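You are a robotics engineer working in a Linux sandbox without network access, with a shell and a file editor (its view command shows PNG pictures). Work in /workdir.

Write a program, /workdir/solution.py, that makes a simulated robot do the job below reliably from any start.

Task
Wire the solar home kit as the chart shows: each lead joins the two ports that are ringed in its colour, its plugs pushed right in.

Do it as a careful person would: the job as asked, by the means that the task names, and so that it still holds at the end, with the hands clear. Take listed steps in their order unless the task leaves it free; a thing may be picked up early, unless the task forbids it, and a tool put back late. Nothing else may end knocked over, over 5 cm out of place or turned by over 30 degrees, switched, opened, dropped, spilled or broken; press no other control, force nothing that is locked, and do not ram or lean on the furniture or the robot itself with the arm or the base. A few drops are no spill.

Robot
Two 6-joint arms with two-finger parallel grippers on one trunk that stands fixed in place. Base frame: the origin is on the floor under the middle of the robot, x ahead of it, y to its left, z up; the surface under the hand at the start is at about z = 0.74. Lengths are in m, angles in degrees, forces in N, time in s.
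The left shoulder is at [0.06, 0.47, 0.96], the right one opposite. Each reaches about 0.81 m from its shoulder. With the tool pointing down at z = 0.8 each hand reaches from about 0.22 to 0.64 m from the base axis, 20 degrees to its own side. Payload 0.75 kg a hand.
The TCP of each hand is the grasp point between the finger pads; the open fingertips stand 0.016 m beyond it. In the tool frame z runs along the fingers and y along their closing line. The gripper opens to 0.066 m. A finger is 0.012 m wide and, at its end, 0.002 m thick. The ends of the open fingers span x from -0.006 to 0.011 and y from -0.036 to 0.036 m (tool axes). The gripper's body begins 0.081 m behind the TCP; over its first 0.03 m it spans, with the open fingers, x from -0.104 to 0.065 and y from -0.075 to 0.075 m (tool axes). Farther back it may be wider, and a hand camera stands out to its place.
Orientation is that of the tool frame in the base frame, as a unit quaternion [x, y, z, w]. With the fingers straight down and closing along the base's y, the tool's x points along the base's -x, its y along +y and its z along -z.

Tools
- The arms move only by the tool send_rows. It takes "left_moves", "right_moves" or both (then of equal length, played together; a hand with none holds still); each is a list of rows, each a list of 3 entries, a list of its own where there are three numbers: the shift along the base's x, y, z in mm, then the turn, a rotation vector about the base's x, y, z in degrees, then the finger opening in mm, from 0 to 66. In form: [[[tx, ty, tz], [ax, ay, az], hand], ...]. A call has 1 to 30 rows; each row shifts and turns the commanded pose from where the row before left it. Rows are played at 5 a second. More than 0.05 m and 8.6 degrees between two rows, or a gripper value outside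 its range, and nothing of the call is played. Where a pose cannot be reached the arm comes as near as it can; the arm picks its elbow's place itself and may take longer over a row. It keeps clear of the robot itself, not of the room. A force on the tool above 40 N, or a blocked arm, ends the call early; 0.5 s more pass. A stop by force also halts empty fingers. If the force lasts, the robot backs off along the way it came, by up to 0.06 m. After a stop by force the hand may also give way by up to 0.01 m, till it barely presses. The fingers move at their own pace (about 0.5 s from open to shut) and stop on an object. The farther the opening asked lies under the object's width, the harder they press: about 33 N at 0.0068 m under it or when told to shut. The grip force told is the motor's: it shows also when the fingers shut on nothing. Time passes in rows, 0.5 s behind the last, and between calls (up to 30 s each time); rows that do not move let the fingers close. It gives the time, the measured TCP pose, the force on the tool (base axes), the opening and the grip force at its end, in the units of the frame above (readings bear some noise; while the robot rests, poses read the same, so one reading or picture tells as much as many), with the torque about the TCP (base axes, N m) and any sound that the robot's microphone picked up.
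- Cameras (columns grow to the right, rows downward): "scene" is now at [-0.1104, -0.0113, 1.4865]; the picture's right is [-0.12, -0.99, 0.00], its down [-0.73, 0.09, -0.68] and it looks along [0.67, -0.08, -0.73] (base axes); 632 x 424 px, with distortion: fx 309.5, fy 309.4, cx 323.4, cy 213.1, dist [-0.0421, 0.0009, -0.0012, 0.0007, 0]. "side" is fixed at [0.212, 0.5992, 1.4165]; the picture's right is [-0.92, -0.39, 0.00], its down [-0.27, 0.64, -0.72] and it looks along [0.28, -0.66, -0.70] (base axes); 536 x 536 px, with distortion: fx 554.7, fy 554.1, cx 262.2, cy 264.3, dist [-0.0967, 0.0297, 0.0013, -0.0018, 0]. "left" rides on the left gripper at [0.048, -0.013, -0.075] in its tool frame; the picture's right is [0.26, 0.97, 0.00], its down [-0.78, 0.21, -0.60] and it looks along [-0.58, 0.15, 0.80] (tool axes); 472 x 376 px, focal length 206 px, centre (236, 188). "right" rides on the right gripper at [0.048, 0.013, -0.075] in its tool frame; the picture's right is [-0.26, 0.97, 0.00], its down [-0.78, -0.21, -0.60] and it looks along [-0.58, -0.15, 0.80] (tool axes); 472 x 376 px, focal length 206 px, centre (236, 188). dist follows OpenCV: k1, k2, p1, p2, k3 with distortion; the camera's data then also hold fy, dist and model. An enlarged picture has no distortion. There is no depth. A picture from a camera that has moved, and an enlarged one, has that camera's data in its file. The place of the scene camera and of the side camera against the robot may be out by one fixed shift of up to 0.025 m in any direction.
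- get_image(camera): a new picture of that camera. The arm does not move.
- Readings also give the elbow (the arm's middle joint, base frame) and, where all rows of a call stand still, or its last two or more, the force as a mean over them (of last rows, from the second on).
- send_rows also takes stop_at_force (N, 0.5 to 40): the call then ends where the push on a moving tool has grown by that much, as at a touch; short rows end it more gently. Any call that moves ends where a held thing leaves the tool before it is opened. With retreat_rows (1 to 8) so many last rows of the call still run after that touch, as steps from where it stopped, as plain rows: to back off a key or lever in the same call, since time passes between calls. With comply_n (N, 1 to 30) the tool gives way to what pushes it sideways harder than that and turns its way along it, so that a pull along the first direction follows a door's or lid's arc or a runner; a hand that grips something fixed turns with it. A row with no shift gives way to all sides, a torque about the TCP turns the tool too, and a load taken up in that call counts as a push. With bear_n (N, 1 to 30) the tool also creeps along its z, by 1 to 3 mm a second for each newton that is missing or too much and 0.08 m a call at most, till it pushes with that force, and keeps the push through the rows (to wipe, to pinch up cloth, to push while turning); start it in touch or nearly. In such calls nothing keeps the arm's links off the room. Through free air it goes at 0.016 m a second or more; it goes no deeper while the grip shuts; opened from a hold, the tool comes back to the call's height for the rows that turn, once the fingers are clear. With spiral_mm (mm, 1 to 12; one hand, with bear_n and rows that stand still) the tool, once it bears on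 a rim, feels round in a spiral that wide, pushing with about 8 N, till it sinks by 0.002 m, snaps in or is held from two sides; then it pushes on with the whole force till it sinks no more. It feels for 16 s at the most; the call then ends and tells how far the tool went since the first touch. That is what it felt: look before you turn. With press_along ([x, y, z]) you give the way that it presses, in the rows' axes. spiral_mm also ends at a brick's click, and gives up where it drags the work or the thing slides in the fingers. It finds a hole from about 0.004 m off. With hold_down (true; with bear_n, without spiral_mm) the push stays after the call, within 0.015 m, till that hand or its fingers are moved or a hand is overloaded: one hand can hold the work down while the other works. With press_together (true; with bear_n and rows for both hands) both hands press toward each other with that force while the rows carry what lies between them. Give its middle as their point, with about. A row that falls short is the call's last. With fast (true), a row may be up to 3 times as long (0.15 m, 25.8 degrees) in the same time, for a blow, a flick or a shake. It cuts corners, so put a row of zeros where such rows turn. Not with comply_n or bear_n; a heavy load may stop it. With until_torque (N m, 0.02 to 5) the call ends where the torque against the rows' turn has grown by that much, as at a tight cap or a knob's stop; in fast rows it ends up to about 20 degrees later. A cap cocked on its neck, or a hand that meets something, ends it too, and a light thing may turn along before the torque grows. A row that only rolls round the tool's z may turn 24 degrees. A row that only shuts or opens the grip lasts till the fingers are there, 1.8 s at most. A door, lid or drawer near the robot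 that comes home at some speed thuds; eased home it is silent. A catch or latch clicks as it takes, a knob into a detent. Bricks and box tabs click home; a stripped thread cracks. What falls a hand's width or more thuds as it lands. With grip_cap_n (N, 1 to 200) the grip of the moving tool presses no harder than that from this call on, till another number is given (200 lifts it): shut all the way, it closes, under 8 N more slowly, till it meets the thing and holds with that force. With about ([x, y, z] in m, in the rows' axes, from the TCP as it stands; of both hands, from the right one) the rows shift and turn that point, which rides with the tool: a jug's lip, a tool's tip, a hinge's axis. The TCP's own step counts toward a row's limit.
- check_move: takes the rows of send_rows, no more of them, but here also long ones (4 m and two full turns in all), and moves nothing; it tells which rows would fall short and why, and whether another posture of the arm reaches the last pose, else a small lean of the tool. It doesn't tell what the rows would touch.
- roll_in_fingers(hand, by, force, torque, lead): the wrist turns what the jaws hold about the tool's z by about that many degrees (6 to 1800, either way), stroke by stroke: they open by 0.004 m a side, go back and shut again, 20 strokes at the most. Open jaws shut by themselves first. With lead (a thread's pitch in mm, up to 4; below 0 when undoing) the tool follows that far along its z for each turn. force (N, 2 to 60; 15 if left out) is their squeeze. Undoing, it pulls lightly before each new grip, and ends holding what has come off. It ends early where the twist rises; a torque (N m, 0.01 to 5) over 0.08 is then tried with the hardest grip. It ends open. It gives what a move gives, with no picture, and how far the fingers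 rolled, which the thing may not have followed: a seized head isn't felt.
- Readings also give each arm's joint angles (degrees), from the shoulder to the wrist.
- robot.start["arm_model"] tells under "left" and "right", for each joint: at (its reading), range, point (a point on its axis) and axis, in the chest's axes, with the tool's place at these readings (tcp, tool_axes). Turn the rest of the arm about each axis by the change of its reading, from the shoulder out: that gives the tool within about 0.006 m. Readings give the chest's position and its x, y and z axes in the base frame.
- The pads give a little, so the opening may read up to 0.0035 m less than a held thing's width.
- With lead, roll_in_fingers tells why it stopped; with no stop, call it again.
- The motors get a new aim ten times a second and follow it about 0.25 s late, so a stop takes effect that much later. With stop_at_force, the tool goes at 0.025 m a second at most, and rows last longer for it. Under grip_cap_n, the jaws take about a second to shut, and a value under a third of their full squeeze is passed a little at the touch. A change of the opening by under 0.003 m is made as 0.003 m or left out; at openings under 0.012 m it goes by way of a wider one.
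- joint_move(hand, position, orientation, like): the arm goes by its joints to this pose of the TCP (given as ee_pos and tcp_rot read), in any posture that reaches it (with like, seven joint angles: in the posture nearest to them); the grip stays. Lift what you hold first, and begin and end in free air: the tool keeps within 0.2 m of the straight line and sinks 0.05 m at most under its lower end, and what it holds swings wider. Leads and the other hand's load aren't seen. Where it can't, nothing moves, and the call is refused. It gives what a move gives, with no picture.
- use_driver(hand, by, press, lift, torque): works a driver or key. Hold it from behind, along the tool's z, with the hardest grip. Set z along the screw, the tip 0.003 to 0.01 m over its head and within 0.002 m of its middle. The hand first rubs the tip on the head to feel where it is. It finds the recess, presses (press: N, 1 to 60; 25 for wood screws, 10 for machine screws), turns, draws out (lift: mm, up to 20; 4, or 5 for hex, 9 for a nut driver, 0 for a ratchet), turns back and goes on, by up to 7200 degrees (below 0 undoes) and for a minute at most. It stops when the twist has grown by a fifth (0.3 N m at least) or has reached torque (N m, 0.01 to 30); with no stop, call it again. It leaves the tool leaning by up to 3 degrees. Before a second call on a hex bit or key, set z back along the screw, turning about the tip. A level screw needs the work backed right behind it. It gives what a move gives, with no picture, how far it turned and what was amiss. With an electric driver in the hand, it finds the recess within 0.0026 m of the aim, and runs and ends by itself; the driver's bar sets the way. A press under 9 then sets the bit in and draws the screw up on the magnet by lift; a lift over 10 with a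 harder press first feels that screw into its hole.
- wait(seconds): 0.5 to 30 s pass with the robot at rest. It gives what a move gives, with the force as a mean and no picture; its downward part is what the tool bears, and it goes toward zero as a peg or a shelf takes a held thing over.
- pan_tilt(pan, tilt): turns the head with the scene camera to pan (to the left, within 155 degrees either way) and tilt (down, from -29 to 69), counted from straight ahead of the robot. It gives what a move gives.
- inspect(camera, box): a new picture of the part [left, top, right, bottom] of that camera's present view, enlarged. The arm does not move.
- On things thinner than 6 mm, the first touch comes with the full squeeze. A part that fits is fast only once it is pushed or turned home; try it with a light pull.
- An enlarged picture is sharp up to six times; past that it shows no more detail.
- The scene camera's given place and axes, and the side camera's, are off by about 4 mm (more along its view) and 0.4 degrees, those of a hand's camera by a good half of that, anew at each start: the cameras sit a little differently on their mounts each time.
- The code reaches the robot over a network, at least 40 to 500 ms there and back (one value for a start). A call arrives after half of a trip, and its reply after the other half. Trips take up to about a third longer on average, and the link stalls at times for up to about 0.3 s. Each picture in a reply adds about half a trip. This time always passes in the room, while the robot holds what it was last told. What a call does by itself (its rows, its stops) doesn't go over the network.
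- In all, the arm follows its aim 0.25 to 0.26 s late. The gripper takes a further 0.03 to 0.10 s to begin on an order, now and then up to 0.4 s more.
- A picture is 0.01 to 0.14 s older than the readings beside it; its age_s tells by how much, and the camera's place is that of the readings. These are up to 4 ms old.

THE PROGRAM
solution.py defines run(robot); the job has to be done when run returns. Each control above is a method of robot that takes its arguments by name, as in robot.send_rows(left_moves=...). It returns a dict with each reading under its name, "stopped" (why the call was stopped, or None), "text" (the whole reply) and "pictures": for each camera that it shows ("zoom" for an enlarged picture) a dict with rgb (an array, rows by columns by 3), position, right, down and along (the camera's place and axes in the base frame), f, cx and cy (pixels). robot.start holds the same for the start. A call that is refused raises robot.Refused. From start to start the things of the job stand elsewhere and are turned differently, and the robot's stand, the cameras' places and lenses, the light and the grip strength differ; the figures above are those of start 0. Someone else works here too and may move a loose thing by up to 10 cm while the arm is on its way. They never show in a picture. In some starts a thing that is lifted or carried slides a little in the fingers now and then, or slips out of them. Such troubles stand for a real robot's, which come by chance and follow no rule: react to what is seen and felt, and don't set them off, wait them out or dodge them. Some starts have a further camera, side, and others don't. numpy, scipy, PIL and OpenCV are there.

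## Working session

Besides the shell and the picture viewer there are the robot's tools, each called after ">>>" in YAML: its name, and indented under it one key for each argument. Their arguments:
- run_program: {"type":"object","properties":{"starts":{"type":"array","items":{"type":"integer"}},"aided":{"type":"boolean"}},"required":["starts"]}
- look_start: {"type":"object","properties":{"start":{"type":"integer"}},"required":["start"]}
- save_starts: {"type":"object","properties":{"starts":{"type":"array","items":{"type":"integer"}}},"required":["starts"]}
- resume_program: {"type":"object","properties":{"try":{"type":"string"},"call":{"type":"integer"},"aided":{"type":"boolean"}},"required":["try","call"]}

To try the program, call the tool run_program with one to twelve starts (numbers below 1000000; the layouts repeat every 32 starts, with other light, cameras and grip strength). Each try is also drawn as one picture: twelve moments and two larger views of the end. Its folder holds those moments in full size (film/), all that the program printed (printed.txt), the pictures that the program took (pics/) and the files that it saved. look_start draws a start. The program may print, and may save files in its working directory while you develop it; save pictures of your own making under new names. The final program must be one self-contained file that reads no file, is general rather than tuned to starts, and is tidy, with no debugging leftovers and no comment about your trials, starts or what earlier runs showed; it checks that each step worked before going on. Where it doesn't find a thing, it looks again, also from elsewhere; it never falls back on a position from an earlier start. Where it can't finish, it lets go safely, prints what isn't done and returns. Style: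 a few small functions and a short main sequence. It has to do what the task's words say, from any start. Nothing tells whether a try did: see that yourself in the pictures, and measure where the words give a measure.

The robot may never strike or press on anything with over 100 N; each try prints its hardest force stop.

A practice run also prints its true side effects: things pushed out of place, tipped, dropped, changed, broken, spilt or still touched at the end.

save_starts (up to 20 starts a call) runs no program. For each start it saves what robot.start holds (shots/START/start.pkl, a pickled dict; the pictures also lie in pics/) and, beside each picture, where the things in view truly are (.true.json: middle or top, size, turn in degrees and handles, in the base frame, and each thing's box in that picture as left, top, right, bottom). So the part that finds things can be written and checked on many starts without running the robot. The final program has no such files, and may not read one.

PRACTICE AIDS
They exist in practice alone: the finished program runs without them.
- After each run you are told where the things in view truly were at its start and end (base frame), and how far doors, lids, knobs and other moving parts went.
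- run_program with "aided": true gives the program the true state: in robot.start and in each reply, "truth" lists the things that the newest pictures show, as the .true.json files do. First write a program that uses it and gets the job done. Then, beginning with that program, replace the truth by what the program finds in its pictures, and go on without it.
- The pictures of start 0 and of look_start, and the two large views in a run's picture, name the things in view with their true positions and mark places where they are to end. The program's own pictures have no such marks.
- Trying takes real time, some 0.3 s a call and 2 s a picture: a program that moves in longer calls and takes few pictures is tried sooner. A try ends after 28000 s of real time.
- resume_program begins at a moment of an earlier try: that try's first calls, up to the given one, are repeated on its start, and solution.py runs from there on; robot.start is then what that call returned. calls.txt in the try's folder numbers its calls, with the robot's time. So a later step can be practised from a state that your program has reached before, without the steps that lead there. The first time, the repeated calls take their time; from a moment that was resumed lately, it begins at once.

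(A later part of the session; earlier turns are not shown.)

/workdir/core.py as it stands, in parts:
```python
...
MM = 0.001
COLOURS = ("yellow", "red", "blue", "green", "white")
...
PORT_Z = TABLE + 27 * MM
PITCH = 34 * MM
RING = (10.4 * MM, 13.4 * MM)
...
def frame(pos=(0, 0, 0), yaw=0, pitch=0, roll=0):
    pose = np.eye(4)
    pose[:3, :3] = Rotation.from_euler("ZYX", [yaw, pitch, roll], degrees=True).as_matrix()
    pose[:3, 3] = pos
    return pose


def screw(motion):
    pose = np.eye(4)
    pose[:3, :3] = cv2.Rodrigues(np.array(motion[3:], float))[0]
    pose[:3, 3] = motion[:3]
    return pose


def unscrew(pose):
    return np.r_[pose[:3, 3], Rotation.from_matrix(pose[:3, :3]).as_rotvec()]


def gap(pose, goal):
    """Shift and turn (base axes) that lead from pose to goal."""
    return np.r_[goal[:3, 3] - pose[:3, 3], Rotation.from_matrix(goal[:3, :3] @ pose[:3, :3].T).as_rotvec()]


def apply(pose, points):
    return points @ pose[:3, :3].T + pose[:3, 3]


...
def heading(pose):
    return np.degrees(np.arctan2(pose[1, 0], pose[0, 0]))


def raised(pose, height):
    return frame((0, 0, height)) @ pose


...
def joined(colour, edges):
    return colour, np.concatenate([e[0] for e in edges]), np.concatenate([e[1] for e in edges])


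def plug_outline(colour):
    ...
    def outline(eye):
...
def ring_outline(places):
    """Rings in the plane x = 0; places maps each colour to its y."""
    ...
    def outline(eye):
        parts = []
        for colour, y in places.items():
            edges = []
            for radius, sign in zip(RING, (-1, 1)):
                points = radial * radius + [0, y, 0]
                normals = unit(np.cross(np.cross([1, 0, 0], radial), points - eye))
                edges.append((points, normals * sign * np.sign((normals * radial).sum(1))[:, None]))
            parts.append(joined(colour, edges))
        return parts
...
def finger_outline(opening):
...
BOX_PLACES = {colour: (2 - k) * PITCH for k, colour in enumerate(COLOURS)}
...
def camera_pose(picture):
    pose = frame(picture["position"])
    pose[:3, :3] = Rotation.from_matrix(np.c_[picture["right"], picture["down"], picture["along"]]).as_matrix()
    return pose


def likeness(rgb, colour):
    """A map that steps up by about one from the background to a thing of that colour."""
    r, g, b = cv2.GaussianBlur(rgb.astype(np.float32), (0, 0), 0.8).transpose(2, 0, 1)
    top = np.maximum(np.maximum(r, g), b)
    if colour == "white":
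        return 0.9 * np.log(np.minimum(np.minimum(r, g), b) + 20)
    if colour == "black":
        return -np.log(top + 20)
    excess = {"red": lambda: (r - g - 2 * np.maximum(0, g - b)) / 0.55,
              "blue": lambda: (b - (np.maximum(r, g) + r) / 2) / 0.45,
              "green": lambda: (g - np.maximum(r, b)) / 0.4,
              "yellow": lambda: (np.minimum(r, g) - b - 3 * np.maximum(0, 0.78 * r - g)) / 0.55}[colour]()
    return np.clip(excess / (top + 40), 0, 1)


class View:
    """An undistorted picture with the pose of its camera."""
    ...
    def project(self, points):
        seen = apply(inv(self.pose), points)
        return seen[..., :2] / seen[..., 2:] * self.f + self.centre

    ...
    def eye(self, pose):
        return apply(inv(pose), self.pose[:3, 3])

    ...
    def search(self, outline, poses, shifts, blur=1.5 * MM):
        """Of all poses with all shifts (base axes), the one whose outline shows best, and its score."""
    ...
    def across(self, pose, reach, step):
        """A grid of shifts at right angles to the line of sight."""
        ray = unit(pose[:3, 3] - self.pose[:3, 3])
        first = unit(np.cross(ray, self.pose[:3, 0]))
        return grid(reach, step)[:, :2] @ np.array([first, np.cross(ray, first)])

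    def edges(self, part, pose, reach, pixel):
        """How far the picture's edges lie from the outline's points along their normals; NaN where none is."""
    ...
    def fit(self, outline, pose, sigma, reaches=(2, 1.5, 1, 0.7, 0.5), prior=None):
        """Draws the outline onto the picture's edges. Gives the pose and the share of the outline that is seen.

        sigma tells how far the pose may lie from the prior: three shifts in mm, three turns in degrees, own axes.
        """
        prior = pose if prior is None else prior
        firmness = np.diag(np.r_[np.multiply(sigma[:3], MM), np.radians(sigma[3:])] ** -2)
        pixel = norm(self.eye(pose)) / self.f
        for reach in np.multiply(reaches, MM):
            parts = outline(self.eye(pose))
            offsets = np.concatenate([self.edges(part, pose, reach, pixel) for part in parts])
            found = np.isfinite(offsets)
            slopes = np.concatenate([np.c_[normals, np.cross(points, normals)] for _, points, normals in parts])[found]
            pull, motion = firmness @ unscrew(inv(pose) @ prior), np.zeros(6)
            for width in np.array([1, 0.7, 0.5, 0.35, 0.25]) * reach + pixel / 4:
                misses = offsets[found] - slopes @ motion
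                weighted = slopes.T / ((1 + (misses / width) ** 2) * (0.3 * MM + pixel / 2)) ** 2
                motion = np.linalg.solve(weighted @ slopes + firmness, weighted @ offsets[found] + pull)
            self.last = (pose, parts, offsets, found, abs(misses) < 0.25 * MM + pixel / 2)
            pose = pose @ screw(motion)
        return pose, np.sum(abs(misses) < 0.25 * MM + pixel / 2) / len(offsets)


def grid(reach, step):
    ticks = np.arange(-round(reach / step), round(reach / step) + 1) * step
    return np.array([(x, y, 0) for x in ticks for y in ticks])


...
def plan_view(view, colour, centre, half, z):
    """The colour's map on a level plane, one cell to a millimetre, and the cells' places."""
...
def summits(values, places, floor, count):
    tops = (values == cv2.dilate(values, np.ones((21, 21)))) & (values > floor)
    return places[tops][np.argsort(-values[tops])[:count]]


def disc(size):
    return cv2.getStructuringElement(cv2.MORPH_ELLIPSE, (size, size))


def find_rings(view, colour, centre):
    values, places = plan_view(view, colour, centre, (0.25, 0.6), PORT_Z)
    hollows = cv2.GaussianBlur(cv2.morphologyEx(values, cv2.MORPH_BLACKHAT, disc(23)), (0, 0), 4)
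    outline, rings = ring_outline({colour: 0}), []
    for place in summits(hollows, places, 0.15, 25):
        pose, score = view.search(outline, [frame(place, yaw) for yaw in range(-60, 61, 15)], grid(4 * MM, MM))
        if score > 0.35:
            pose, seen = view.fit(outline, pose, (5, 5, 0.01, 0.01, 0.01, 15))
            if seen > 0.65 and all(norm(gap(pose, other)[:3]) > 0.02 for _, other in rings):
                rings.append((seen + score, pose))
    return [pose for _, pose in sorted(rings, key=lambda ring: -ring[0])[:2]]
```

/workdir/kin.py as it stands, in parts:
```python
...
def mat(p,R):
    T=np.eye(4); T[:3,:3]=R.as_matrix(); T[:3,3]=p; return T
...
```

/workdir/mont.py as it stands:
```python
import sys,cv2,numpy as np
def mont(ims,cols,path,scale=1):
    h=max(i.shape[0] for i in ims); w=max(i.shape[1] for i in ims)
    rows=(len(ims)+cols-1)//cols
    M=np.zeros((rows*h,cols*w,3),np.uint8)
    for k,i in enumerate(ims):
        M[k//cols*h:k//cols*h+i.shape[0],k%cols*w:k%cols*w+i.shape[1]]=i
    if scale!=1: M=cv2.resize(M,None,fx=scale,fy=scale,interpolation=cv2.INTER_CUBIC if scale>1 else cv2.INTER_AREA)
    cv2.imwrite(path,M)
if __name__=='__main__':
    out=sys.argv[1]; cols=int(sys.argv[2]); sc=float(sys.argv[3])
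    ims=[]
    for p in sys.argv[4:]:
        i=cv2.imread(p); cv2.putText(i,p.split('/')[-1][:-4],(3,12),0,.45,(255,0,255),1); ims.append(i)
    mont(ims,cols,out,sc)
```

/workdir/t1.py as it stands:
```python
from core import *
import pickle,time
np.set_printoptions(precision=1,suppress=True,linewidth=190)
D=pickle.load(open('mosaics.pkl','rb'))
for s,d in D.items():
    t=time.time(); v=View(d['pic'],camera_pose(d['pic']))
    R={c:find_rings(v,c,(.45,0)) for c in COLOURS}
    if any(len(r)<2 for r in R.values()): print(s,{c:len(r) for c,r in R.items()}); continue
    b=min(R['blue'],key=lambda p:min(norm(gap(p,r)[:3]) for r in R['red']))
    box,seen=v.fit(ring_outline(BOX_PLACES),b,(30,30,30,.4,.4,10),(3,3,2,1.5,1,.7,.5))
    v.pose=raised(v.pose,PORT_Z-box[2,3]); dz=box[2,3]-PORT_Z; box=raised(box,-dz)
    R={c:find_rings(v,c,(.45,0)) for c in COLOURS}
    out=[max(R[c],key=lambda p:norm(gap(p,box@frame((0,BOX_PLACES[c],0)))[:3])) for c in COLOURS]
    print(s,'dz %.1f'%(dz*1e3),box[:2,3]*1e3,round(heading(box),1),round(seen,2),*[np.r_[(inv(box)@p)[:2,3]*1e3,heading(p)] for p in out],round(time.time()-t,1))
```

View /workdir/start0/pics/000_scene.png

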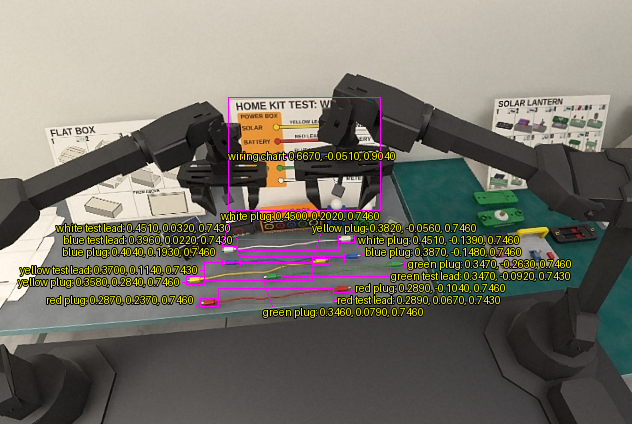

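```bash
cd /workdir && cat > t0.py <<'E'
from core import *
import pickle
D=pickle.load(open('mosaics.pkl','rb'))
d=D[0]; v=View(d['pic'],camera_pose(d['pic']))
cv2.imwrite('v/m0.png',d['pic']['rgb'][...,::-1]); print(d['pic']['rgb'].shape)
ims=[]
for c in COLOURS:
    values,places=plan_view(v,c,(.45,0),(.25,.6),PORT_Z)
    h=cv2.GaussianBlur(cv2.morphologyEx(values, cv2.MORPH_BLACKHAT, disc(23)), (0, 0), 4)
    print(c,values.max(),h.max(),len(summits(h,places,.15,25)))
    for place in summits(h,places,.15,6):
        pose,score=v.search(ring_outline({c:0}),[frame(place, yaw) for yaw in range(-60, 61, 15)], grid(4 * MM, MM))
        p2,seen=v.fit(ring_outline({c:0}),pose,(5,5,.01,.01,.01,15))
        print(place,score,seen)
E
python3 t0.py
```

```text
(858, 1903, 3)
yellow 1.0 0.8338354 3
[0.515 0.082 0.767] 1.0 0.45
[0.454 0.296 0.767] 0.98423994 0.5
[0.699 0.033 0.767] 0.16557637 0.3875
red 1.0 0.82869756 2
[0.508 0.173 0.767] 0.95403785 0.4875
[0.515 0.048 0.767] 0.99995077 0.45
blue 1.0 0.8849984 5
[ 0.509 -0.126  0.767] 0.86944455 0.4875
[0.515 0.014 0.767] 1.0 0.45
[ 0.2   -0.438  0.767] 0.07805794 0.0875
[ 0.53  -0.6    0.767] 0.12040192 0.15
[ 0.507 -0.6    0.767] 0.054599214 0.0625
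green 1.0 0.8296171 2
[ 0.491 -0.206  0.767] 0.8646784 0.425
[ 0.515 -0.021  0.767] 1.0 0.45
white 0.7057028 1.0301821 25
[ 0.515 -0.055  0.767] 1.0 1.0
[0.699 0.057 0.767] 0.11188054 0.0625
[ 0.447 -0.278  0.767] 0.9412233 1.0
[0.57  0.223 0.767] 0.20901461 0.175
[0.581 0.159 0.767] 0.23135133 0.1125
[ 0.364 -0.35   0.767] 0.21924743 0.2375
```

```bash
cd /workdir && cat > t0.py <<'E'
from core import *
import pickle
from mont import mont
np.set_printoptions(precision=2,suppress=True,linewidth=190)
D=pickle.load(open('mosaics.pkl','rb'))
d=D[0]; v=View(d['pic'],camera_pose(d['pic']))
ims=[]
for c,y in zip(COLOURS,(.082,.048,.014,-.021,-.055)):
    pose=frame((.515,y,.767))
    u,w=v.project(pose[:3,3]).astype(int)
    ims.append(cv2.resize(v.rgb[w-30:w+30,u-30:u+30,::-1],None,fx=5,fy=5,interpolation=0))
    m=likeness(v.rgb,c)[w-30:w+30,u-30:u+30]
    if c=='white': m=(m-m.min())/np.ptp(m)
    ims.append(cv2.resize(np.dstack([(m*255).astype(np.uint8)]*3),None,fx=5,fy=5,interpolation=0))
mont(ims[::2]+ims[1::2],5,'v/a.png')
E
python3 t0.py
```

```text
(no output)
```

View /workdir/v/a.png

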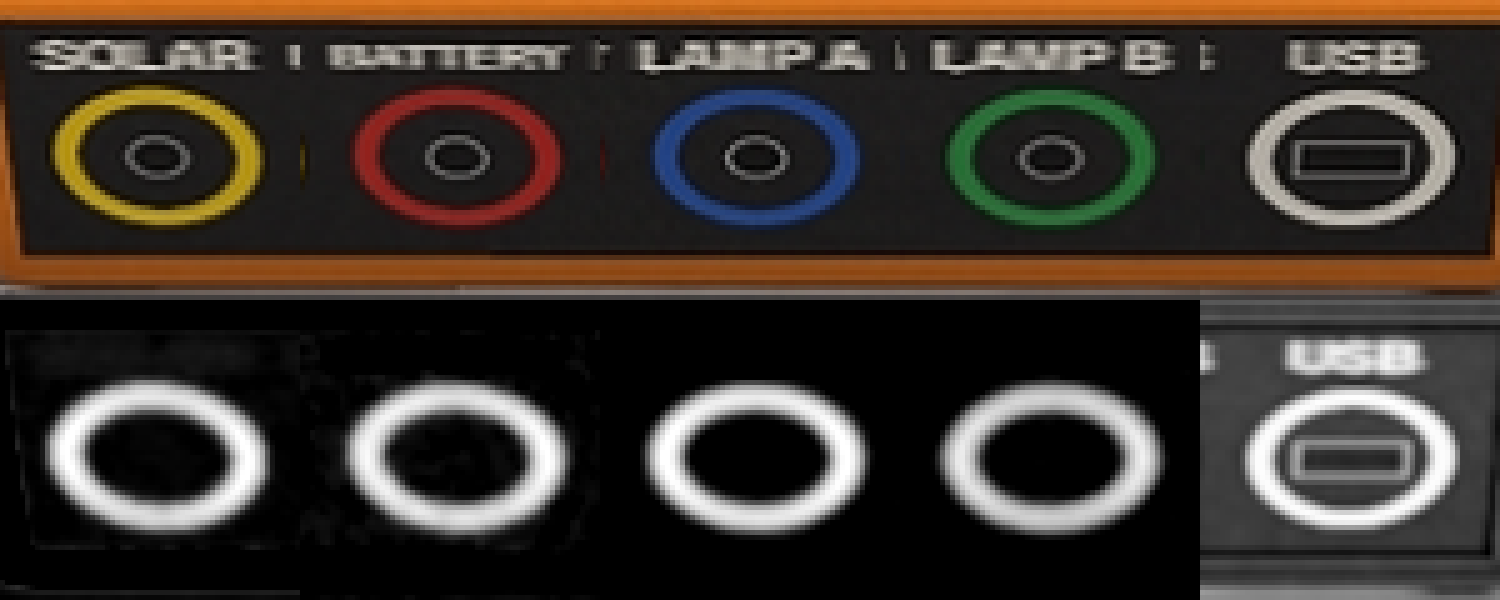

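View /workdir/v/m0.png

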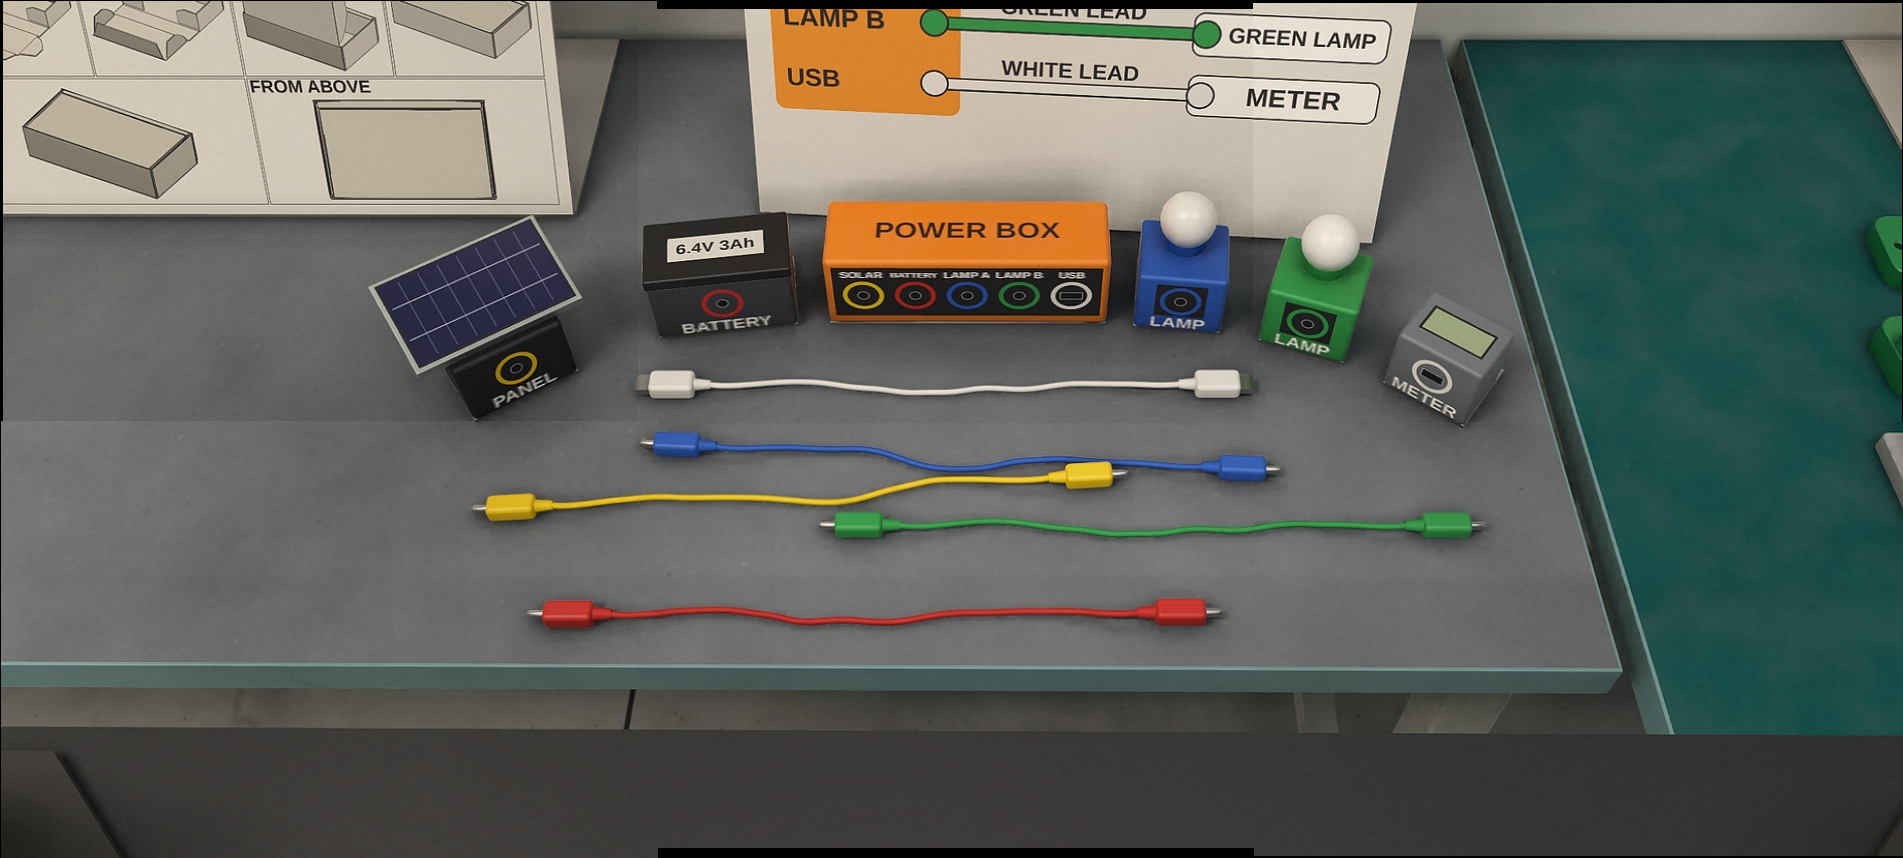

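```bash
cd /workdir && python3 - <<'E'
s=open('core.py').read()
a=s.index('        prior = pose if prior is None else prior'); b=s.index('def grid(')
s=s[:a]+'''        prior, swell = pose if prior is None else prior, 0
        pixel = norm(self.eye(pose)) / self.f
        firmness = np.diag(np.r_[np.multiply(sigma[:3], MM), np.radians(sigma[3:]), pixel / 4] ** -2)
        for reach in np.multiply(reaches, MM):
            parts = [(colour, points + swell * normals, normals) for colour, points, normals in outline(self.eye(pose))]
            offsets = np.concatenate([self.edges(part, pose, reach, pixel) for part in parts])
            found = np.isfinite(offsets)
            slopes = np.concatenate([np.c_[n, np.cross(p, n), np.ones(len(p))] for _, p, n in parts])[found]
            pull, motion = firmness @ np.r_[unscrew(inv(pose) @ prior), -swell], np.zeros(7)
            for width in np.array([1, 0.7, 0.5, 0.35, 0.25]) * reach + pixel / 4:
                misses = offsets[found] - slopes @ motion
                weighted = slopes.T / ((1 + (misses / width) ** 2) * (0.3 * MM + pixel / 2)) ** 2
                motion = np.linalg.solve(weighted @ slopes + firmness, weighted @ offsets[found] + pull)
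            self.last = (pose, parts, offsets, found, abs(misses) < 0.25 * MM + pixel / 2, swell)
            pose, swell = pose @ screw(motion[:6]), swell + motion[6]
        return pose, np.sum(abs(misses) < 0.25 * MM + pixel / 2) / len(offsets)


'''+s[b:]
open('core.py','w').write(s)
E
python3 t1.py
```

```text
0 dz -1.2 [515.5  13.6] -0.2 0.94 [-61.9 283.1  34.5] [ -7.4 159.7   7.8] [  -5.1 -139.4   -5.9] [ -23.4 -220.   -20. ] [ -66.8 -292.   -38.2] 1.1
11 {'yellow': 2, 'red': 2, 'blue': 1, 'green': 2, 'white': 2}
13 {'yellow': 1, 'red': 2, 'blue': 1, 'green': 1, 'white': 2}
14 {'yellow': 1, 'red': 2, 'blue': 1, 'green': 2, 'white': 2}
18 dz 1.3 [515.  -93.6] 0.2 0.96 [-61.8 283.2  34.3] [ -7.3 159.7   8.3] [  -4.8 -139.3   -4.5] [ -23.5 -219.7  -19.7] [ -66.8 -291.8  -37.8] 1.0
21 dz -3.3 [580.5 -80.4] -0.0 0.99 [-61.6 283.2  34.3] [ -7.1 159.7   8.2] [  -5.3 -139.    -5.2] [ -23.8 -219.1  -19.8] [ -66.9 -291.   -37.9] 1.1
24 {'yellow': 2, 'red': 2, 'blue': 1, 'green': 2, 'white': 2}
25 {'yellow': 2, 'red': 2, 'blue': 1, 'green': 2, 'white': 2}
26 {'yellow': 1, 'red': 2, 'blue': 1, 'green': 1, 'white': 2}
3 {'yellow': 2, 'red': 2, 'blue': 1, 'green': 1, 'white': 2}
```

```bash
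cd /workdir && cat > t0.py <<'E'
from core import *
import pickle
from mont import mont
np.set_printoptions(precision=2,suppress=True,linewidth=190)
D=pickle.load(open('mosaics.pkl','rb'))
rel={'yellow':(-.0618,.2832,34.3),'red':(-.0073,.1597,8.2),'blue':(-.005,-.1393,-5.2),'green':(-.0235,-.2197,-19.8),'white':(-.0668,-.2918,-38)}
ims=[]
for s in (11,13,14,26,3):
  d=D[s]; v=View(d['pic'],camera_pose(d['pic']))
  R={c:find_rings(v,c,(.45,0)) for c in ('red','blue')}
  box,seen=v.fit(ring_outline(BOX_PLACES),R['blue'][0],(30,30,30,.4,.4,10),(3,3,2,1.5,1,.7,.5))
  print(s,box[:3,3],seen)
  for c in ('yellow','blue','green'):
    pose=box@frame((rel[c][0],rel[c][1],0),rel[c][2])
    u,w=v.project(pose[:3,3]).astype(int)
    ims.append(cv2.resize(v.rgb[w-40:w+40,u-40:u+40,::-1],None,fx=3,fy=3,interpolation=0))
    m=likeness(v.rgb,c)[w-40:w+40,u-40:u+40]
    ims.append(cv2.resize(np.dstack([(m*255).astype(np.uint8)]*3),None,fx=3,fy=3,interpolation=0))
    p,sc=v.search(ring_outline({c:0}),[pose],grid(4*MM,MM)); p,seen=v.fit(ring_outline({c:0}),p,(5,5,.01,.01,.01,15)); print(c,sc,seen)
mont(ims,6,'v/a.png')
E
python3 t0.py
```

```text
11 [0.51 0.13 0.76] 0.9575
yellow 1.0 1.0
blue 0.86966896 0.675
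green 0.87018126 0.8875
13 [0.56 0.13 0.76] 0.935
yellow 1.0 1.0
blue 0.8942709 0.825
green 0.86201227 0.45
14 [ 0.46 -0.09  0.76] 0.945
yellow 1.0 1.0
blue 0.87358284 0.575
green 0.89395654 0.9
26 [0.53 0.01 0.77] 0.9575
yellow 1.0 1.0
blue 0.89886665 0.4875
green 0.8795201 0.525
3 [ 0.57 -0.09  0.76] 0.9675
yellow 1.0 1.0
blue 0.8950073 0.9375
green 0.88885003 0.9
```

View /workdir/v/a.png

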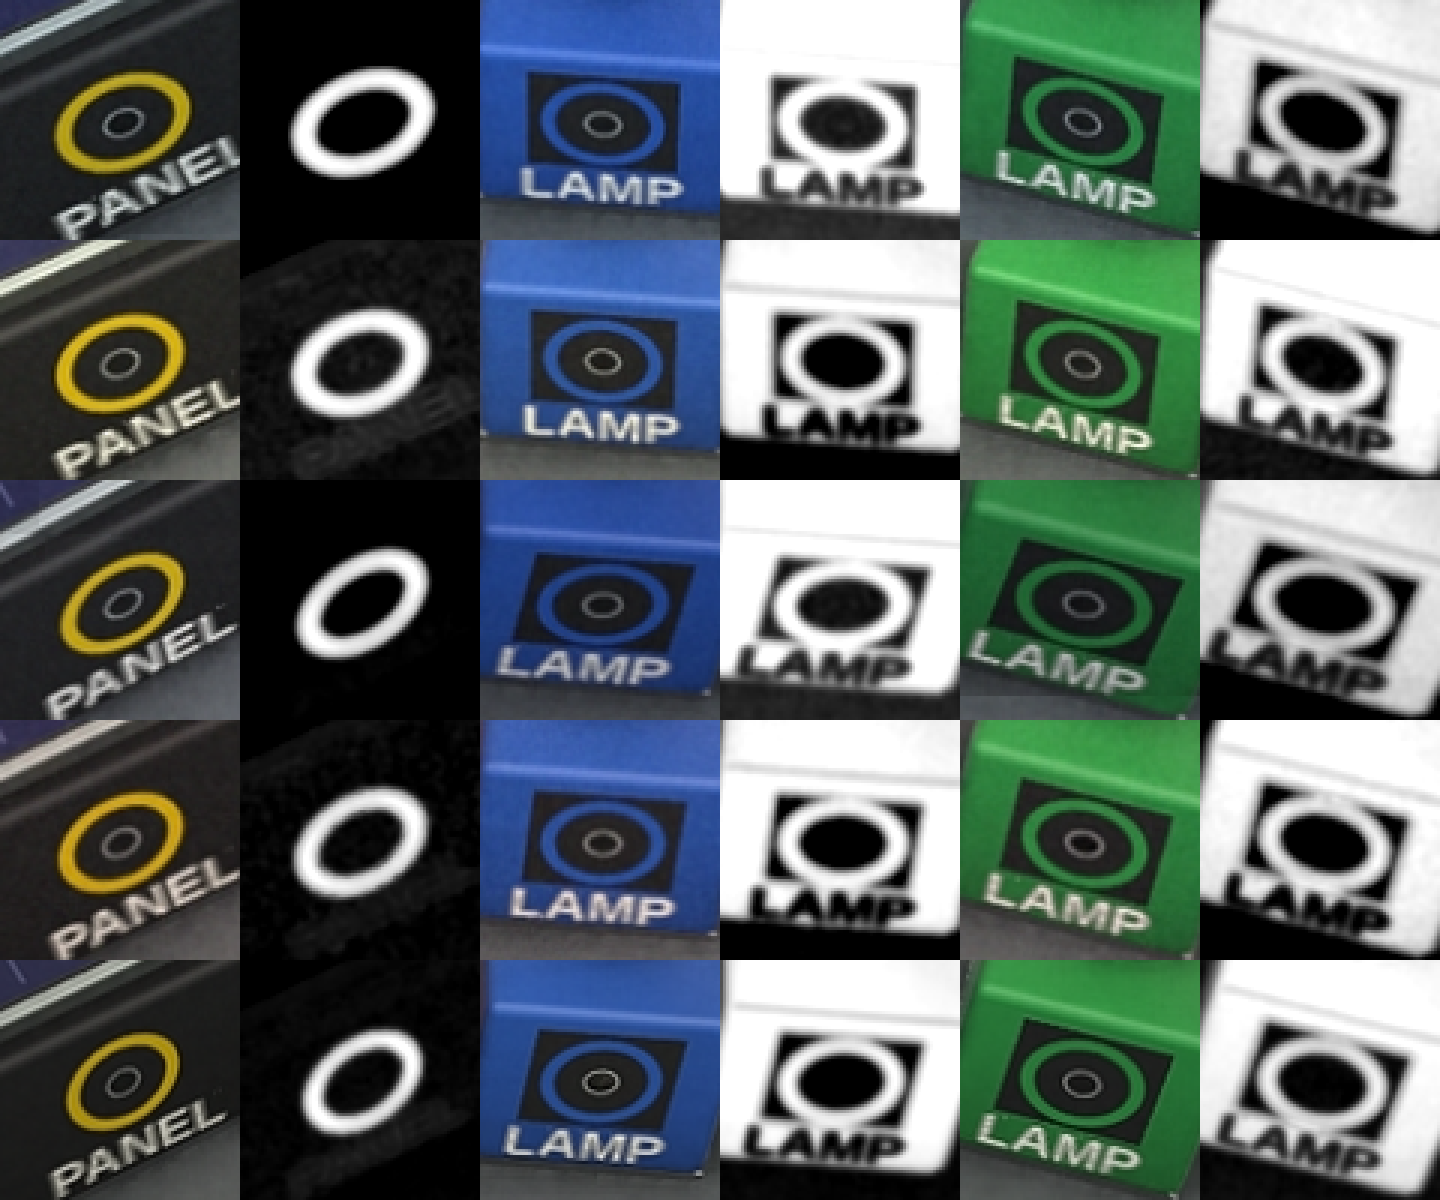

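```bash
cd /workdir && python3 - <<'E'
s=open('core.py').read()
s=s.replace('''def likeness(rgb, colour):
    """A map that steps up by about one from the background to a thing of that colour."""
''','''def likeness(rgb, paint):
    """A map that steps up by about one from the background to that paint. Shade counts only for "flat" paints."""
    colour, flat = paint.split()[-1], paint.startswith("flat")
''')
s=s.replace('''        return 0.9 * np.log(np.minimum(np.minimum(r, g), b) + 20)
''','''        least = np.minimum(np.minimum(r, g), b)
        return least / 120 if flat else 0.9 * np.log(least + 20)
''')
s=s.replace("return np.clip(excess / (top + 40), 0, 1)","return np.maximum(excess / (120 if flat else top + 40), 0)")
s=s.replace("parts.append(joined(colour, edges))","parts.append(joined(\"flat \" + colour, edges))")
s=s.replace('''plan_view(view, colour, centre, (0.25, 0.6), PORT_Z)''','''plan_view(view, "flat " + colour, centre, (0.25, 0.6), PORT_Z)''')
s=s.replace('''    if colour == "white":
        values -= np.nanmedian(values)
    return np.nan_to_num(values), places''','''    return np.nan_to_num(values - np.nanmedian(values)), places''')
open('core.py','w').write(s)
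E
python3 t1.py
```

```text
0 dz -0.4 [514.8  13.5] -0.2 1.0 [-62.1 282.8  34.6] [ -7.5 159.5   7.5] [  -5.  -139.2   -6.3] [ -23.4 -219.6  -20.4] [ -66.6 -291.7  -38.2] 1.2
11 dz -4.2 [508.2 126.2] 0.3 1.0 [-61.7 283.1  35.1] [ -7.3 159.6   8.2] [  -5.1 -139.1   -5.9] [ -23.5 -219.4  -19.8] [ -66.6 -291.6  -37.7] 1.4
13 dz -10.7 [562.4 125.1] 0.3 1.0 [-61.3 283.5  35.3] [ -7.1 159.8   8.5] [  -5.3 -139.    -5.7] [ -23.8 -219.3  -19.8] [ -66.7 -291.3  -37.5] 1.5
14 dz -3.6 [460.8 -85.5] 0.1 1.0 [-62.3 283.   35. ] [ -7.4 159.7   8. ] [  -5.1 -139.2   -5.9] [ -23.6 -219.5  -19.9] [ -67.  -291.6  -37.9] 1.1
18 dz 1.6 [514.6 -93.6] 0.1 1.0 [-62.2 283.   35.1] [ -7.5 159.6   8.1] [  -4.8 -139.1   -5.8] [ -23.3 -219.6  -20. ] [ -66.4 -291.7  -37.9] 1.1
21 dz -3.6 [580.8 -80.5] -0.1 1.0 [-61.7 283.3  35.1] [ -7.2 159.7   8.3] [  -5.3 -139.    -5.8] [ -23.8 -219.2  -20. ] [ -66.9 -291.2  -37.8] 1.0
24 dz -5.7 [470.9 -83.8] 0.1 1.0 [-62.2 283.3  35.5] [ -7.2 159.8   8.2] [  -5.2 -139.    -5.7] [ -23.8 -219.2  -19.6] [ -67.4 -290.8  -38. ] 1.2
25 dz -8.6 [526.9 -41.3] 0.4 1.0 [-61.8 283.   35.2] [ -7.5 159.6   8.4] [  -5.  -139.2   -5.7] [ -23.4 -219.6  -19.7] [ -66.4 -291.8  -37.6] 1.3
26 dz 6.3 [529.1   7.5] 0.1 1.0 [-62.3 283.1  35.1] [ -7.4 159.7   8.2] [  -5.2 -139.1   -6. ] [ -23.7 -219.4  -20. ] [ -67.2 -291.3  -37.9] 1.1
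3 dz -7.8 [568.5 -85.4] -0.2 1.0 [-61.8 283.2  34.9] [ -7.2 159.7   7.8] [  -5.2 -139.    -5.9] [ -23.7 -219.2  -19.9] [ -66.9 -291.2  -37.9] 1.0
```

```bash
cd /workdir && cat >> core.py <<'E'


def find_plugs(view, colour, centre, allowed):
    """The plugs of that colour that lie on the table, best seen first."""
    values, places = plan_view(view, colour, centre, (0.25, 0.6), LYING_Z)
    blobs = cv2.morphologyEx(cv2.morphologyEx(values, cv2.MORPH_TOPHAT, disc(31)), cv2.MORPH_OPEN, disc(7))
    outline, plugs = plug_outline(colour), []
    for place in summits(cv2.GaussianBlur(blobs, (0, 0), 5) * allowed(places), places, 0.12, 12):
        pose, score = view.search(outline, [frame(place, yaw) for yaw in range(0, 360, 10)], grid(6 * MM, 1.5 * MM))
        if score > 0.4:
            pose, seen = view.fit(outline, pose, (5, 5, 0.01, 3, 3, 10))
            if seen > 0.4 and all(norm(gap(pose, other)[:3]) > 0.012 for _, other in plugs):
                plugs.append((seen + score, pose))
    return sorted(plugs, key=lambda plug: -plug[0])
E
sed -i 's/^PITCH = 34/LYING_Z = TABLE + 6 * MM\nPITCH = 34/' core.py
cat > t2.py <<'E'
from core import *
import pickle,time
np.set_printoptions(precision=1,suppress=True,linewidth=190)
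D=pickle.load(open('mosaics.pkl','rb'))
for s,d in D.items():
    t=time.time(); v=View(d['pic'],camera_pose(d['pic']))
    R={c:find_rings(v,c,(.45,0)) for c in COLOURS}
    b=min(R['blue'],key=lambda p:min(norm(gap(p,r)[:3]) for r in R['red']))
    box,seen=v.fit(ring_outline(BOX_PLACES),b,(30,30,30,.4,.4,10),(3,3,2,1.5,1,.7,.5))
    v.pose=raised(v.pose,PORT_Z-box[2,3]); box=raised(box,PORT_Z-box[2,3])
    o=[]
    for c in COLOURS:
        P=find_plugs(v,c,(.45,0),lambda p:p[...,0]<box[0,3]+.02)
        T=[x for x in d['truth'] if x['name']==c+' plug']
        for sc,p in P:
            if s==0 and c=='red': print(T[0])
            t_=min(T,key=lambda x:norm(np.array(x['centre'])[:2]-p[:2,3]))
            e=(p[:3,3]-t_['centre'])*1e3
            o.append('%s %.1f(%.0f,%.0f,%.0f)'%(c[0],sc,e[0],e[1],(heading(p)-t_['yaw']-90+180)%360-180))
    print(s,*o,round(time.time()-t,1))
E
python3 t2.py
```

```text
{'name': 'red plug', 'centre': [0.287, 0.237, 0.746], 'size': [0.013, 0.012, 0.048], 'yaw': 0.0, 'tilt': 90, 'foot_top_z': [0.74, 0.752]}
{'name': 'red plug', 'centre': [0.287, 0.237, 0.746], 'size': [0.013, 0.012, 0.048], 'yaw': 0.0, 'tilt': 90, 'foot_top_z': [0.74, 0.752]}
0 y 1.8(5,3,1) y 1.5(5,-6,-1) r 1.8(4,2,1) r 1.7(3,-6,-1) b 1.8(6,0,1) b 1.7(5,-8,-0) b 1.5(137,43,84) b 1.4(132,-2,79) b 1.1(135,202,37) b 1.1(86,170,38) g 1.8(4,-10,-1) g 1.8(5,-2,-0) g 1.5(171,72,74) g 1.4(147,32,68) w 1.8(7,-8,0) w 1.8(7,1,0) 2.8
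11 y 1.8(-3,14,2) y 1.6(-0,5,-1) y 1.0(118,-600,-133) r 1.7(-4,13,2) r 1.6(-2,4,0) r 1.0(218,140,-19) r 0.9(231,-72,-15) b 1.7(-1,10,1) b 1.7(1,1,-0) b 1.5(114,75,89) b 1.4(118,120,94) b 1.2(115,290,38) b 1.2(66,254,38) g 1.7(-0,3,0) g 1.6(-2,11,-0) g 1.5(164,-23,84) g 1.4(142,-65,80) g 0.9(117,-525,4) w 1.9(-1,12,1) w 1.8(2,4,0) 3.1
13 y 1.7(3,12,2) y 1.6(5,4,1) y 1.0(106,-566,78) r 1.8(1,11,1) r 1.7(3,3,0) r 0.9(-29,-510,-9) b 1.7(3,9,1) b 1.6(5,0,-0) b 1.4(98,112,90) b 1.4(94,67,84) b 1.2(159,287,17) b 1.2(110,252,15) g 1.8(2,9,2) g 1.8(2,-0,-0) g 1.4(215,24,86) g 1.3(192,-18,83) w 1.8(4,11,1) w 1.8(5,2,1) w 1.2(-42,-415,-89) 3.4
14 y 1.7(2,-6,-2) y 1.6(1,2,0) r 1.7(1,-6,0) r 1.6(-1,3,1) r 1.0(210,143,-180) r 0.9(232,-67,-173) b 1.8(4,-8,-1) b 1.7(2,1,1) b 1.5(101,86,69) b 1.4(96,41,66) b 1.1(111,-137,13) b 0.9(63,208,34) g 1.8(2,-10,0) g 1.8(-1,-2,-0) g 1.4(119,75,47) g 1.4(110,29,42) g 1.0(242,-84,9) w 1.8(3,-6,0) w 1.8(3,2,0) 2.6
18 y 1.7(5,-5,1) y 1.6(5,-15,2) r 1.7(4,-14,-0) r 1.7(3,-5,2) r 0.9(236,-105,-167) b 1.8(7,-15,-1) b 1.7(5,-7,-0) b 1.4(118,74,72) b 1.4(113,29,67) b 1.1(74,193,34) g 1.8(7,-18,-1) g 1.7(5,-10,-1) g 1.5(116,74,56) g 1.4(91,36,53) w 1.8(8,-14,-0) w 1.8(6,-5,-0) 2.7
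21 y 1.7(22,7,1) y 1.7(21,-1,-1) r 1.8(20,-2,-1) r 1.7(19,6,0) b 1.8(22,-2,-1) b 1.7(22,5,1) b 1.4(117,96,73) b 1.4(100,54,68) g 1.8(21,-3,-0) g 1.7(20,5,0) g 1.5(181,32,68) g 1.5(165,-11,64) w 1.8(22,-1,-0) w 1.8(23,8,0) w 0.9(70,-209,-44) w 0.9(-45,-143,-6) w 0.9(-92,32,178) w 0.9(-71,-138,180) 3.1
24 y 1.7(13,-3,-1) y 1.6(10,4,1) r 1.7(12,6,1) r 1.7(14,-3,0) b 1.8(14,-6,-2) b 1.7(12,2,-0) b 1.5(100,103,70) b 1.4(96,57,65) b 0.9(77,228,-152) g 1.8(12,-6,-0) g 1.7(11,2,0) g 1.4(106,-38,53) g 1.4(122,4,59) w 1.9(13,-4,-0) w 1.8(13,5,1) w 0.9(-88,-73,-3) 3.1
25 y 1.7(16,-4,0) y 1.7(18,-13,0) r 1.8(16,-2,1) r 1.6(21,-10,0) b 1.8(20,-15,-1) b 1.7(18,-6,0) b 1.3(129,56,76) b 1.3(139,100,77) b 0.9(120,-121,-9) g 1.8(17,-14,-0) g 1.7(16,-5,1) g 1.5(227,-8,77) g 1.5(212,-52,72) g 1.0(208,-136,-31) w 1.9(21,-12,0) w 1.8(18,-5,-0) w 1.1(5,-161,-37) w 0.9(64,-175,136) 2.8
26 y 1.7(19,-5,1) y 1.7(20,-14,-0) r 1.6(16,-6,1) r 1.3(20,-9,2) r 0.9(165,118,138) r 0.9(251,-79,-9) b 1.7(21,-8,1) b 1.6(22,-15,-1) b 1.5(102,90,90) b 1.4(89,47,83) b 1.2(81,255,34) g 1.8(19,-16,-1) g 1.6(17,-9,-1) g 1.5(137,17,57) g 1.4(152,59,63) g 1.0(142,-342,-142) w 1.8(23,-15,2) w 1.8(21,-6,0) 2.9
3 y 1.7(9,-6,-1) y 1.7(9,3,0) r 1.8(8,-5,-2) r 1.7(8,4,0) b 1.8(9,-7,-2) b 1.7(9,0,-1) b 1.5(103,109,70) b 1.4(98,64,68) b 1.1(83,228,-147) g 1.8(6,-7,-1) g 1.6(9,1,1) g 1.5(214,23,75) g 1.4(198,-20,72) w 1.8(10,-6,-1) w 1.8(11,3,-0) w 0.9(39,-197,-44) w 0.9(-6,-149,-43) 2.9
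```

```bash
cd /workdir
cat > dbg.py <<'E'
import cv2,numpy as np
from core import apply
def draw(v,scale=1,last=None):
    pose,parts,offsets,found,good,swell=last or v.last
    im=cv2.resize(v.rgb[...,::-1],None,fx=scale,fy=scale,interpolation=cv2.INTER_CUBIC).copy()
    P=np.concatenate([p for _,p,n in parts]); ok=np.zeros(len(P),bool); ok[found]=good
    for (u,w),o in zip((v.project(apply(pose,P))+.5)*scale,ok):
        if np.isfinite(u+w) and abs(u)+abs(w)<1e4: cv2.circle(im,(int(u),int(w)),1,(255,255,0) if o else (255,0,255),-1)
    return im
E
cat > t3.py <<'E'
from core import *
from dbg import draw
from mont import mont
from kin import mat,Rot
import pickle
np.set_printoptions(precision=2,suppress=True,linewidth=190)
L=pickle.load(open('runs/009_start0/log.pkl','rb')); ims=[]
for e in L:
    if e['tag']!='tips': continue
    r=e['r']; M=mat(r['left_ee_pos'],Rot.from_quat(r['left_tcp_rot']))
    v=View(e['pic'],inv(M)@camera_pose(e['pic']))
    o=finger_outline(r['left_opening']); p0=frame((.001,0,.016))
    p,sc=v.search(o,[p0],v.across(p0,8*MM,.7*MM),blur=MM)
    p,seen=v.fit(o,p,(3,3,3,.3,.3,.3),prior=p0)
    print(r['left_opening'],sc,seen,unscrew(p)*[1e3,1e3,1e3,57,57,57],v.last[-1]*1e3,v.pose[:3,3]*1e3); ims.append(draw(v))
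mont(ims,3,'v/a.png')
E
python3 t3.py
```

```text
0.066 0.8490096 0.85 [ 0.43  4.12 17.59 -0.15  0.02  0.19] 0.00602255162800144 [ 48.15 -12.4  -74.44]
0.0299 0.9700235 0.925 [ 0.32  4.09 17.06 -0.07 -0.01  0.12] 0.00020513828544561178 [ 47.83 -12.5  -74.66]
0.0201 0.9821322 0.9083333333333333 [-0.11  4.02 18.04 -0.03 -0.02  0.04] 0.0038262105027650995 [ 47.95 -12.6  -74.43]
0.0121 1.0 0.9083333333333333 [-0.06  4.2  18.16 -0.   -0.    0.01] 0.007890705786326143 [ 48.13 -12.39 -74.6 ]
0.0 0.33333337 0.3333333333333333 [ 0.62  3.96 15.12  0.02  0.01 -0.  ] -0.00029679438485062524 [ 48.24 -12.7  -74.64]
```

View /workdir/v/a.png

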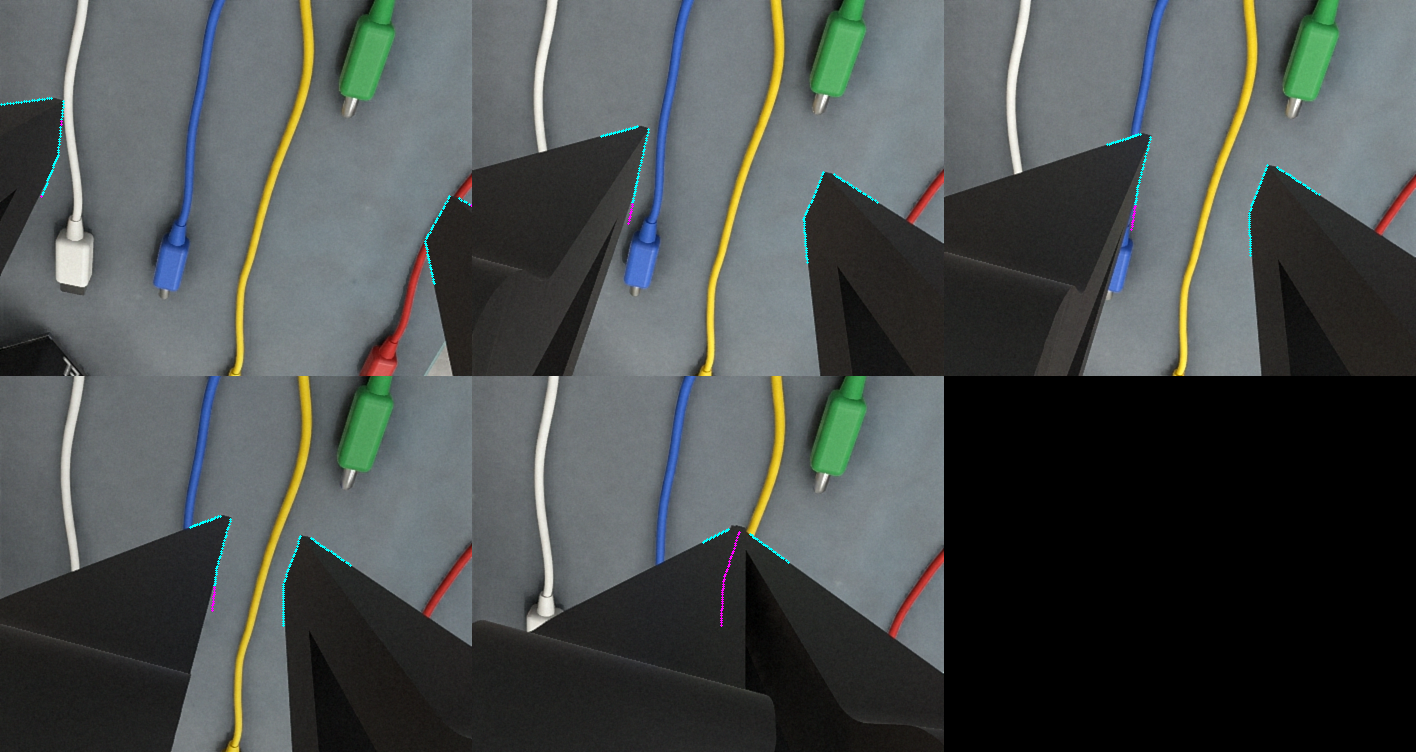

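```bash
cd /workdir && python3 - <<'E'
import pickle,numpy as np
st=pickle.load(open('shots/0/start.pkl','rb'))
for h in ('left','right'):
    m=st['arm_model'][h]; print(np.array(m['range']).tolist()); print(np.round(m['point'],3).tolist()); print(np.round(m['axis'],2).tolist())
for s in (0,5,9,17):
    st=pickle.load(open(f'shots/{s}/start.pkl','rb'))
    print({k:(round(p['f'],1),p['cx'],p['cy'],p['rgb'].shape[:2],'dist' in p) for k,p in st['pictures'].items()}, st['chest axes'][0], st['chest position'])
E
cat st.py | head -30; git -C /workdir status 2>&1 | head -1
```

```text
[[-175.0, 175.0], [-104.0, 70.0], [0.0, 0.0], [2.0, 178.0], [-175.0, 175.0], [-105.0, 126.0], [-175.0, 175.0]]
[[0.06, 0.47, -0.048], [0.06, 0.47, 0.0], [0.06, 0.47, 0.0], [0.148, 0.358, 0.27], [0.271, 0.2, 0.272], [0.333, 0.121, 0.273], [0.332, 0.122, 0.168]]
[[0.0, 0.0, -1.0], [0.79, 0.62, 0.0], [0.0, 0.0, 0.0], [0.79, 0.62, 0.0], [-0.62, 0.79, -0.01], [0.79, 0.62, -0.0], [0.01, -0.01, 1.0]]
[[-175.0, 175.0], [-104.0, 70.0], [0.0, 0.0], [2.0, 178.0], [-175.0, 175.0], [-105.0, 126.0], [-175.0, 175.0]]
[[0.06, -0.47, -0.048], [0.06, -0.47, 0.0], [0.06, -0.47, 0.0], [0.13, -0.346, 0.27], [0.227, -0.174, 0.306], [0.275, -0.089, 0.325], [0.274, -0.09, 0.22]]
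[[0.0, 0.0, 1.0], [-0.87, 0.49, 0.0], [0.0, 0.0, 0.0], [-0.87, 0.49, 0.0], [0.48, 0.86, 0.18], [-0.87, 0.49, 0.0], [-0.01, -0.01, -1.0]]
{'scene': (309.5, 323.4, 213.1, (424, 632), True), 'right': (206.2, 236.0, 188.0, (376, 472), False), 'left': (206.2, 236.0, 188.0, (376, 472), False), 'side': (554.7, 262.2, 264.3, (536, 536), True)} [1.0, 0.0004, 0.0] [0.0001, -0.0, 0.96]
{'scene': (327.5, 323.4, 213.1, (424, 632), True), 'right': (206.2, 236.0, 188.0, (376, 472), False), 'left': (206.2, 236.0, 188.0, (376, 472), False), 'side': (531.3, 262.2, 264.3, (536, 536), True)} [1.0, 0.0, 0.0] [-0.0001, 0.0001, 0.96]
{'scene': (349.3, 323.4, 213.1, (424, 632), True), 'right': (206.2, 236.0, 188.0, (376, 472), False), 'left': (206.2, 236.0, 188.0, (376, 472), False), 'side': (561.9, 262.2, 264.3, (536, 536), True)} [1.0, 0.0004, 0.0] [0.0001, 0.0001, 0.96]
{'scene': (285.3, 323.4, 213.1, (424, 632), True), 'right': (206.2, 236.0, 188.0, (376, 472), False), 'left': (206.2, 236.0, 188.0, (376, 472), False), 'side': (571.9, 262.2, 264.3, (536, 536), True)} [1.0, 0.0, 0.0] [-0.0, 0.0001, 0.96]
import pickle,glob,cv2,numpy as np
from mont import mont
def stitch(tiles,f=1450):
    x0=min(-t['cx']*f/t['f'] for t in tiles); y0=min(-t['cy']*f/t['f'] for t in tiles)
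    x1=max((t['rgb'].shape[1]-t['cx'])*f/t['f'] for t in tiles); y1=max((t['rgb'].shape[0]-t['cy'])*f/t['f'] for t in tiles)
    W,H=int(x1-x0),int(y1-y0); out=np.zeros((H,W,3),np.uint8)
    for t in tiles:
        s=f/t['f']; M=np.array([[s,0,(.5-t['cx'])*s-x0-.5],[0,s,(.5-t['cy'])*s-y0-.5]])
        cv2.warpAffine(t['rgb'],M,(W,H),out,borderMode=cv2.BORDER_TRANSPARENT)
    return dict(tiles[0],rgb=out,f=f,cx=-x0,cy=-y0)
if __name__=='__main__':
    ims=[]; D={}
    for d in sorted(glob.glob('runs/*/log.pkl'))[1:]:
        L=pickle.load(open(d,'rb')); s=int(d.split('start')[1].split('/')[0])
        p=stitch([e['pic'] for e in L if e['tag']=='tile']); tr={}
        for e in L[1:]:
            for t in e['truth']: tr[(t['name'],tuple(t['centre']))]=t
        D[s]=dict(pic=p,truth=list(tr.values()),full=L[0]['pic'])
        i=p['rgb'][...,::-1].copy(); cv2.putText(i,str(s),(10,50),0,2,(255,0,255),3); ims.append(i)
    pickle.dump(D,open('mosaics.pkl','wb'))
    mont(ims,2,'v/a.png',.5); print(ims[0].shape)
bash: line 53: git: command not found
```

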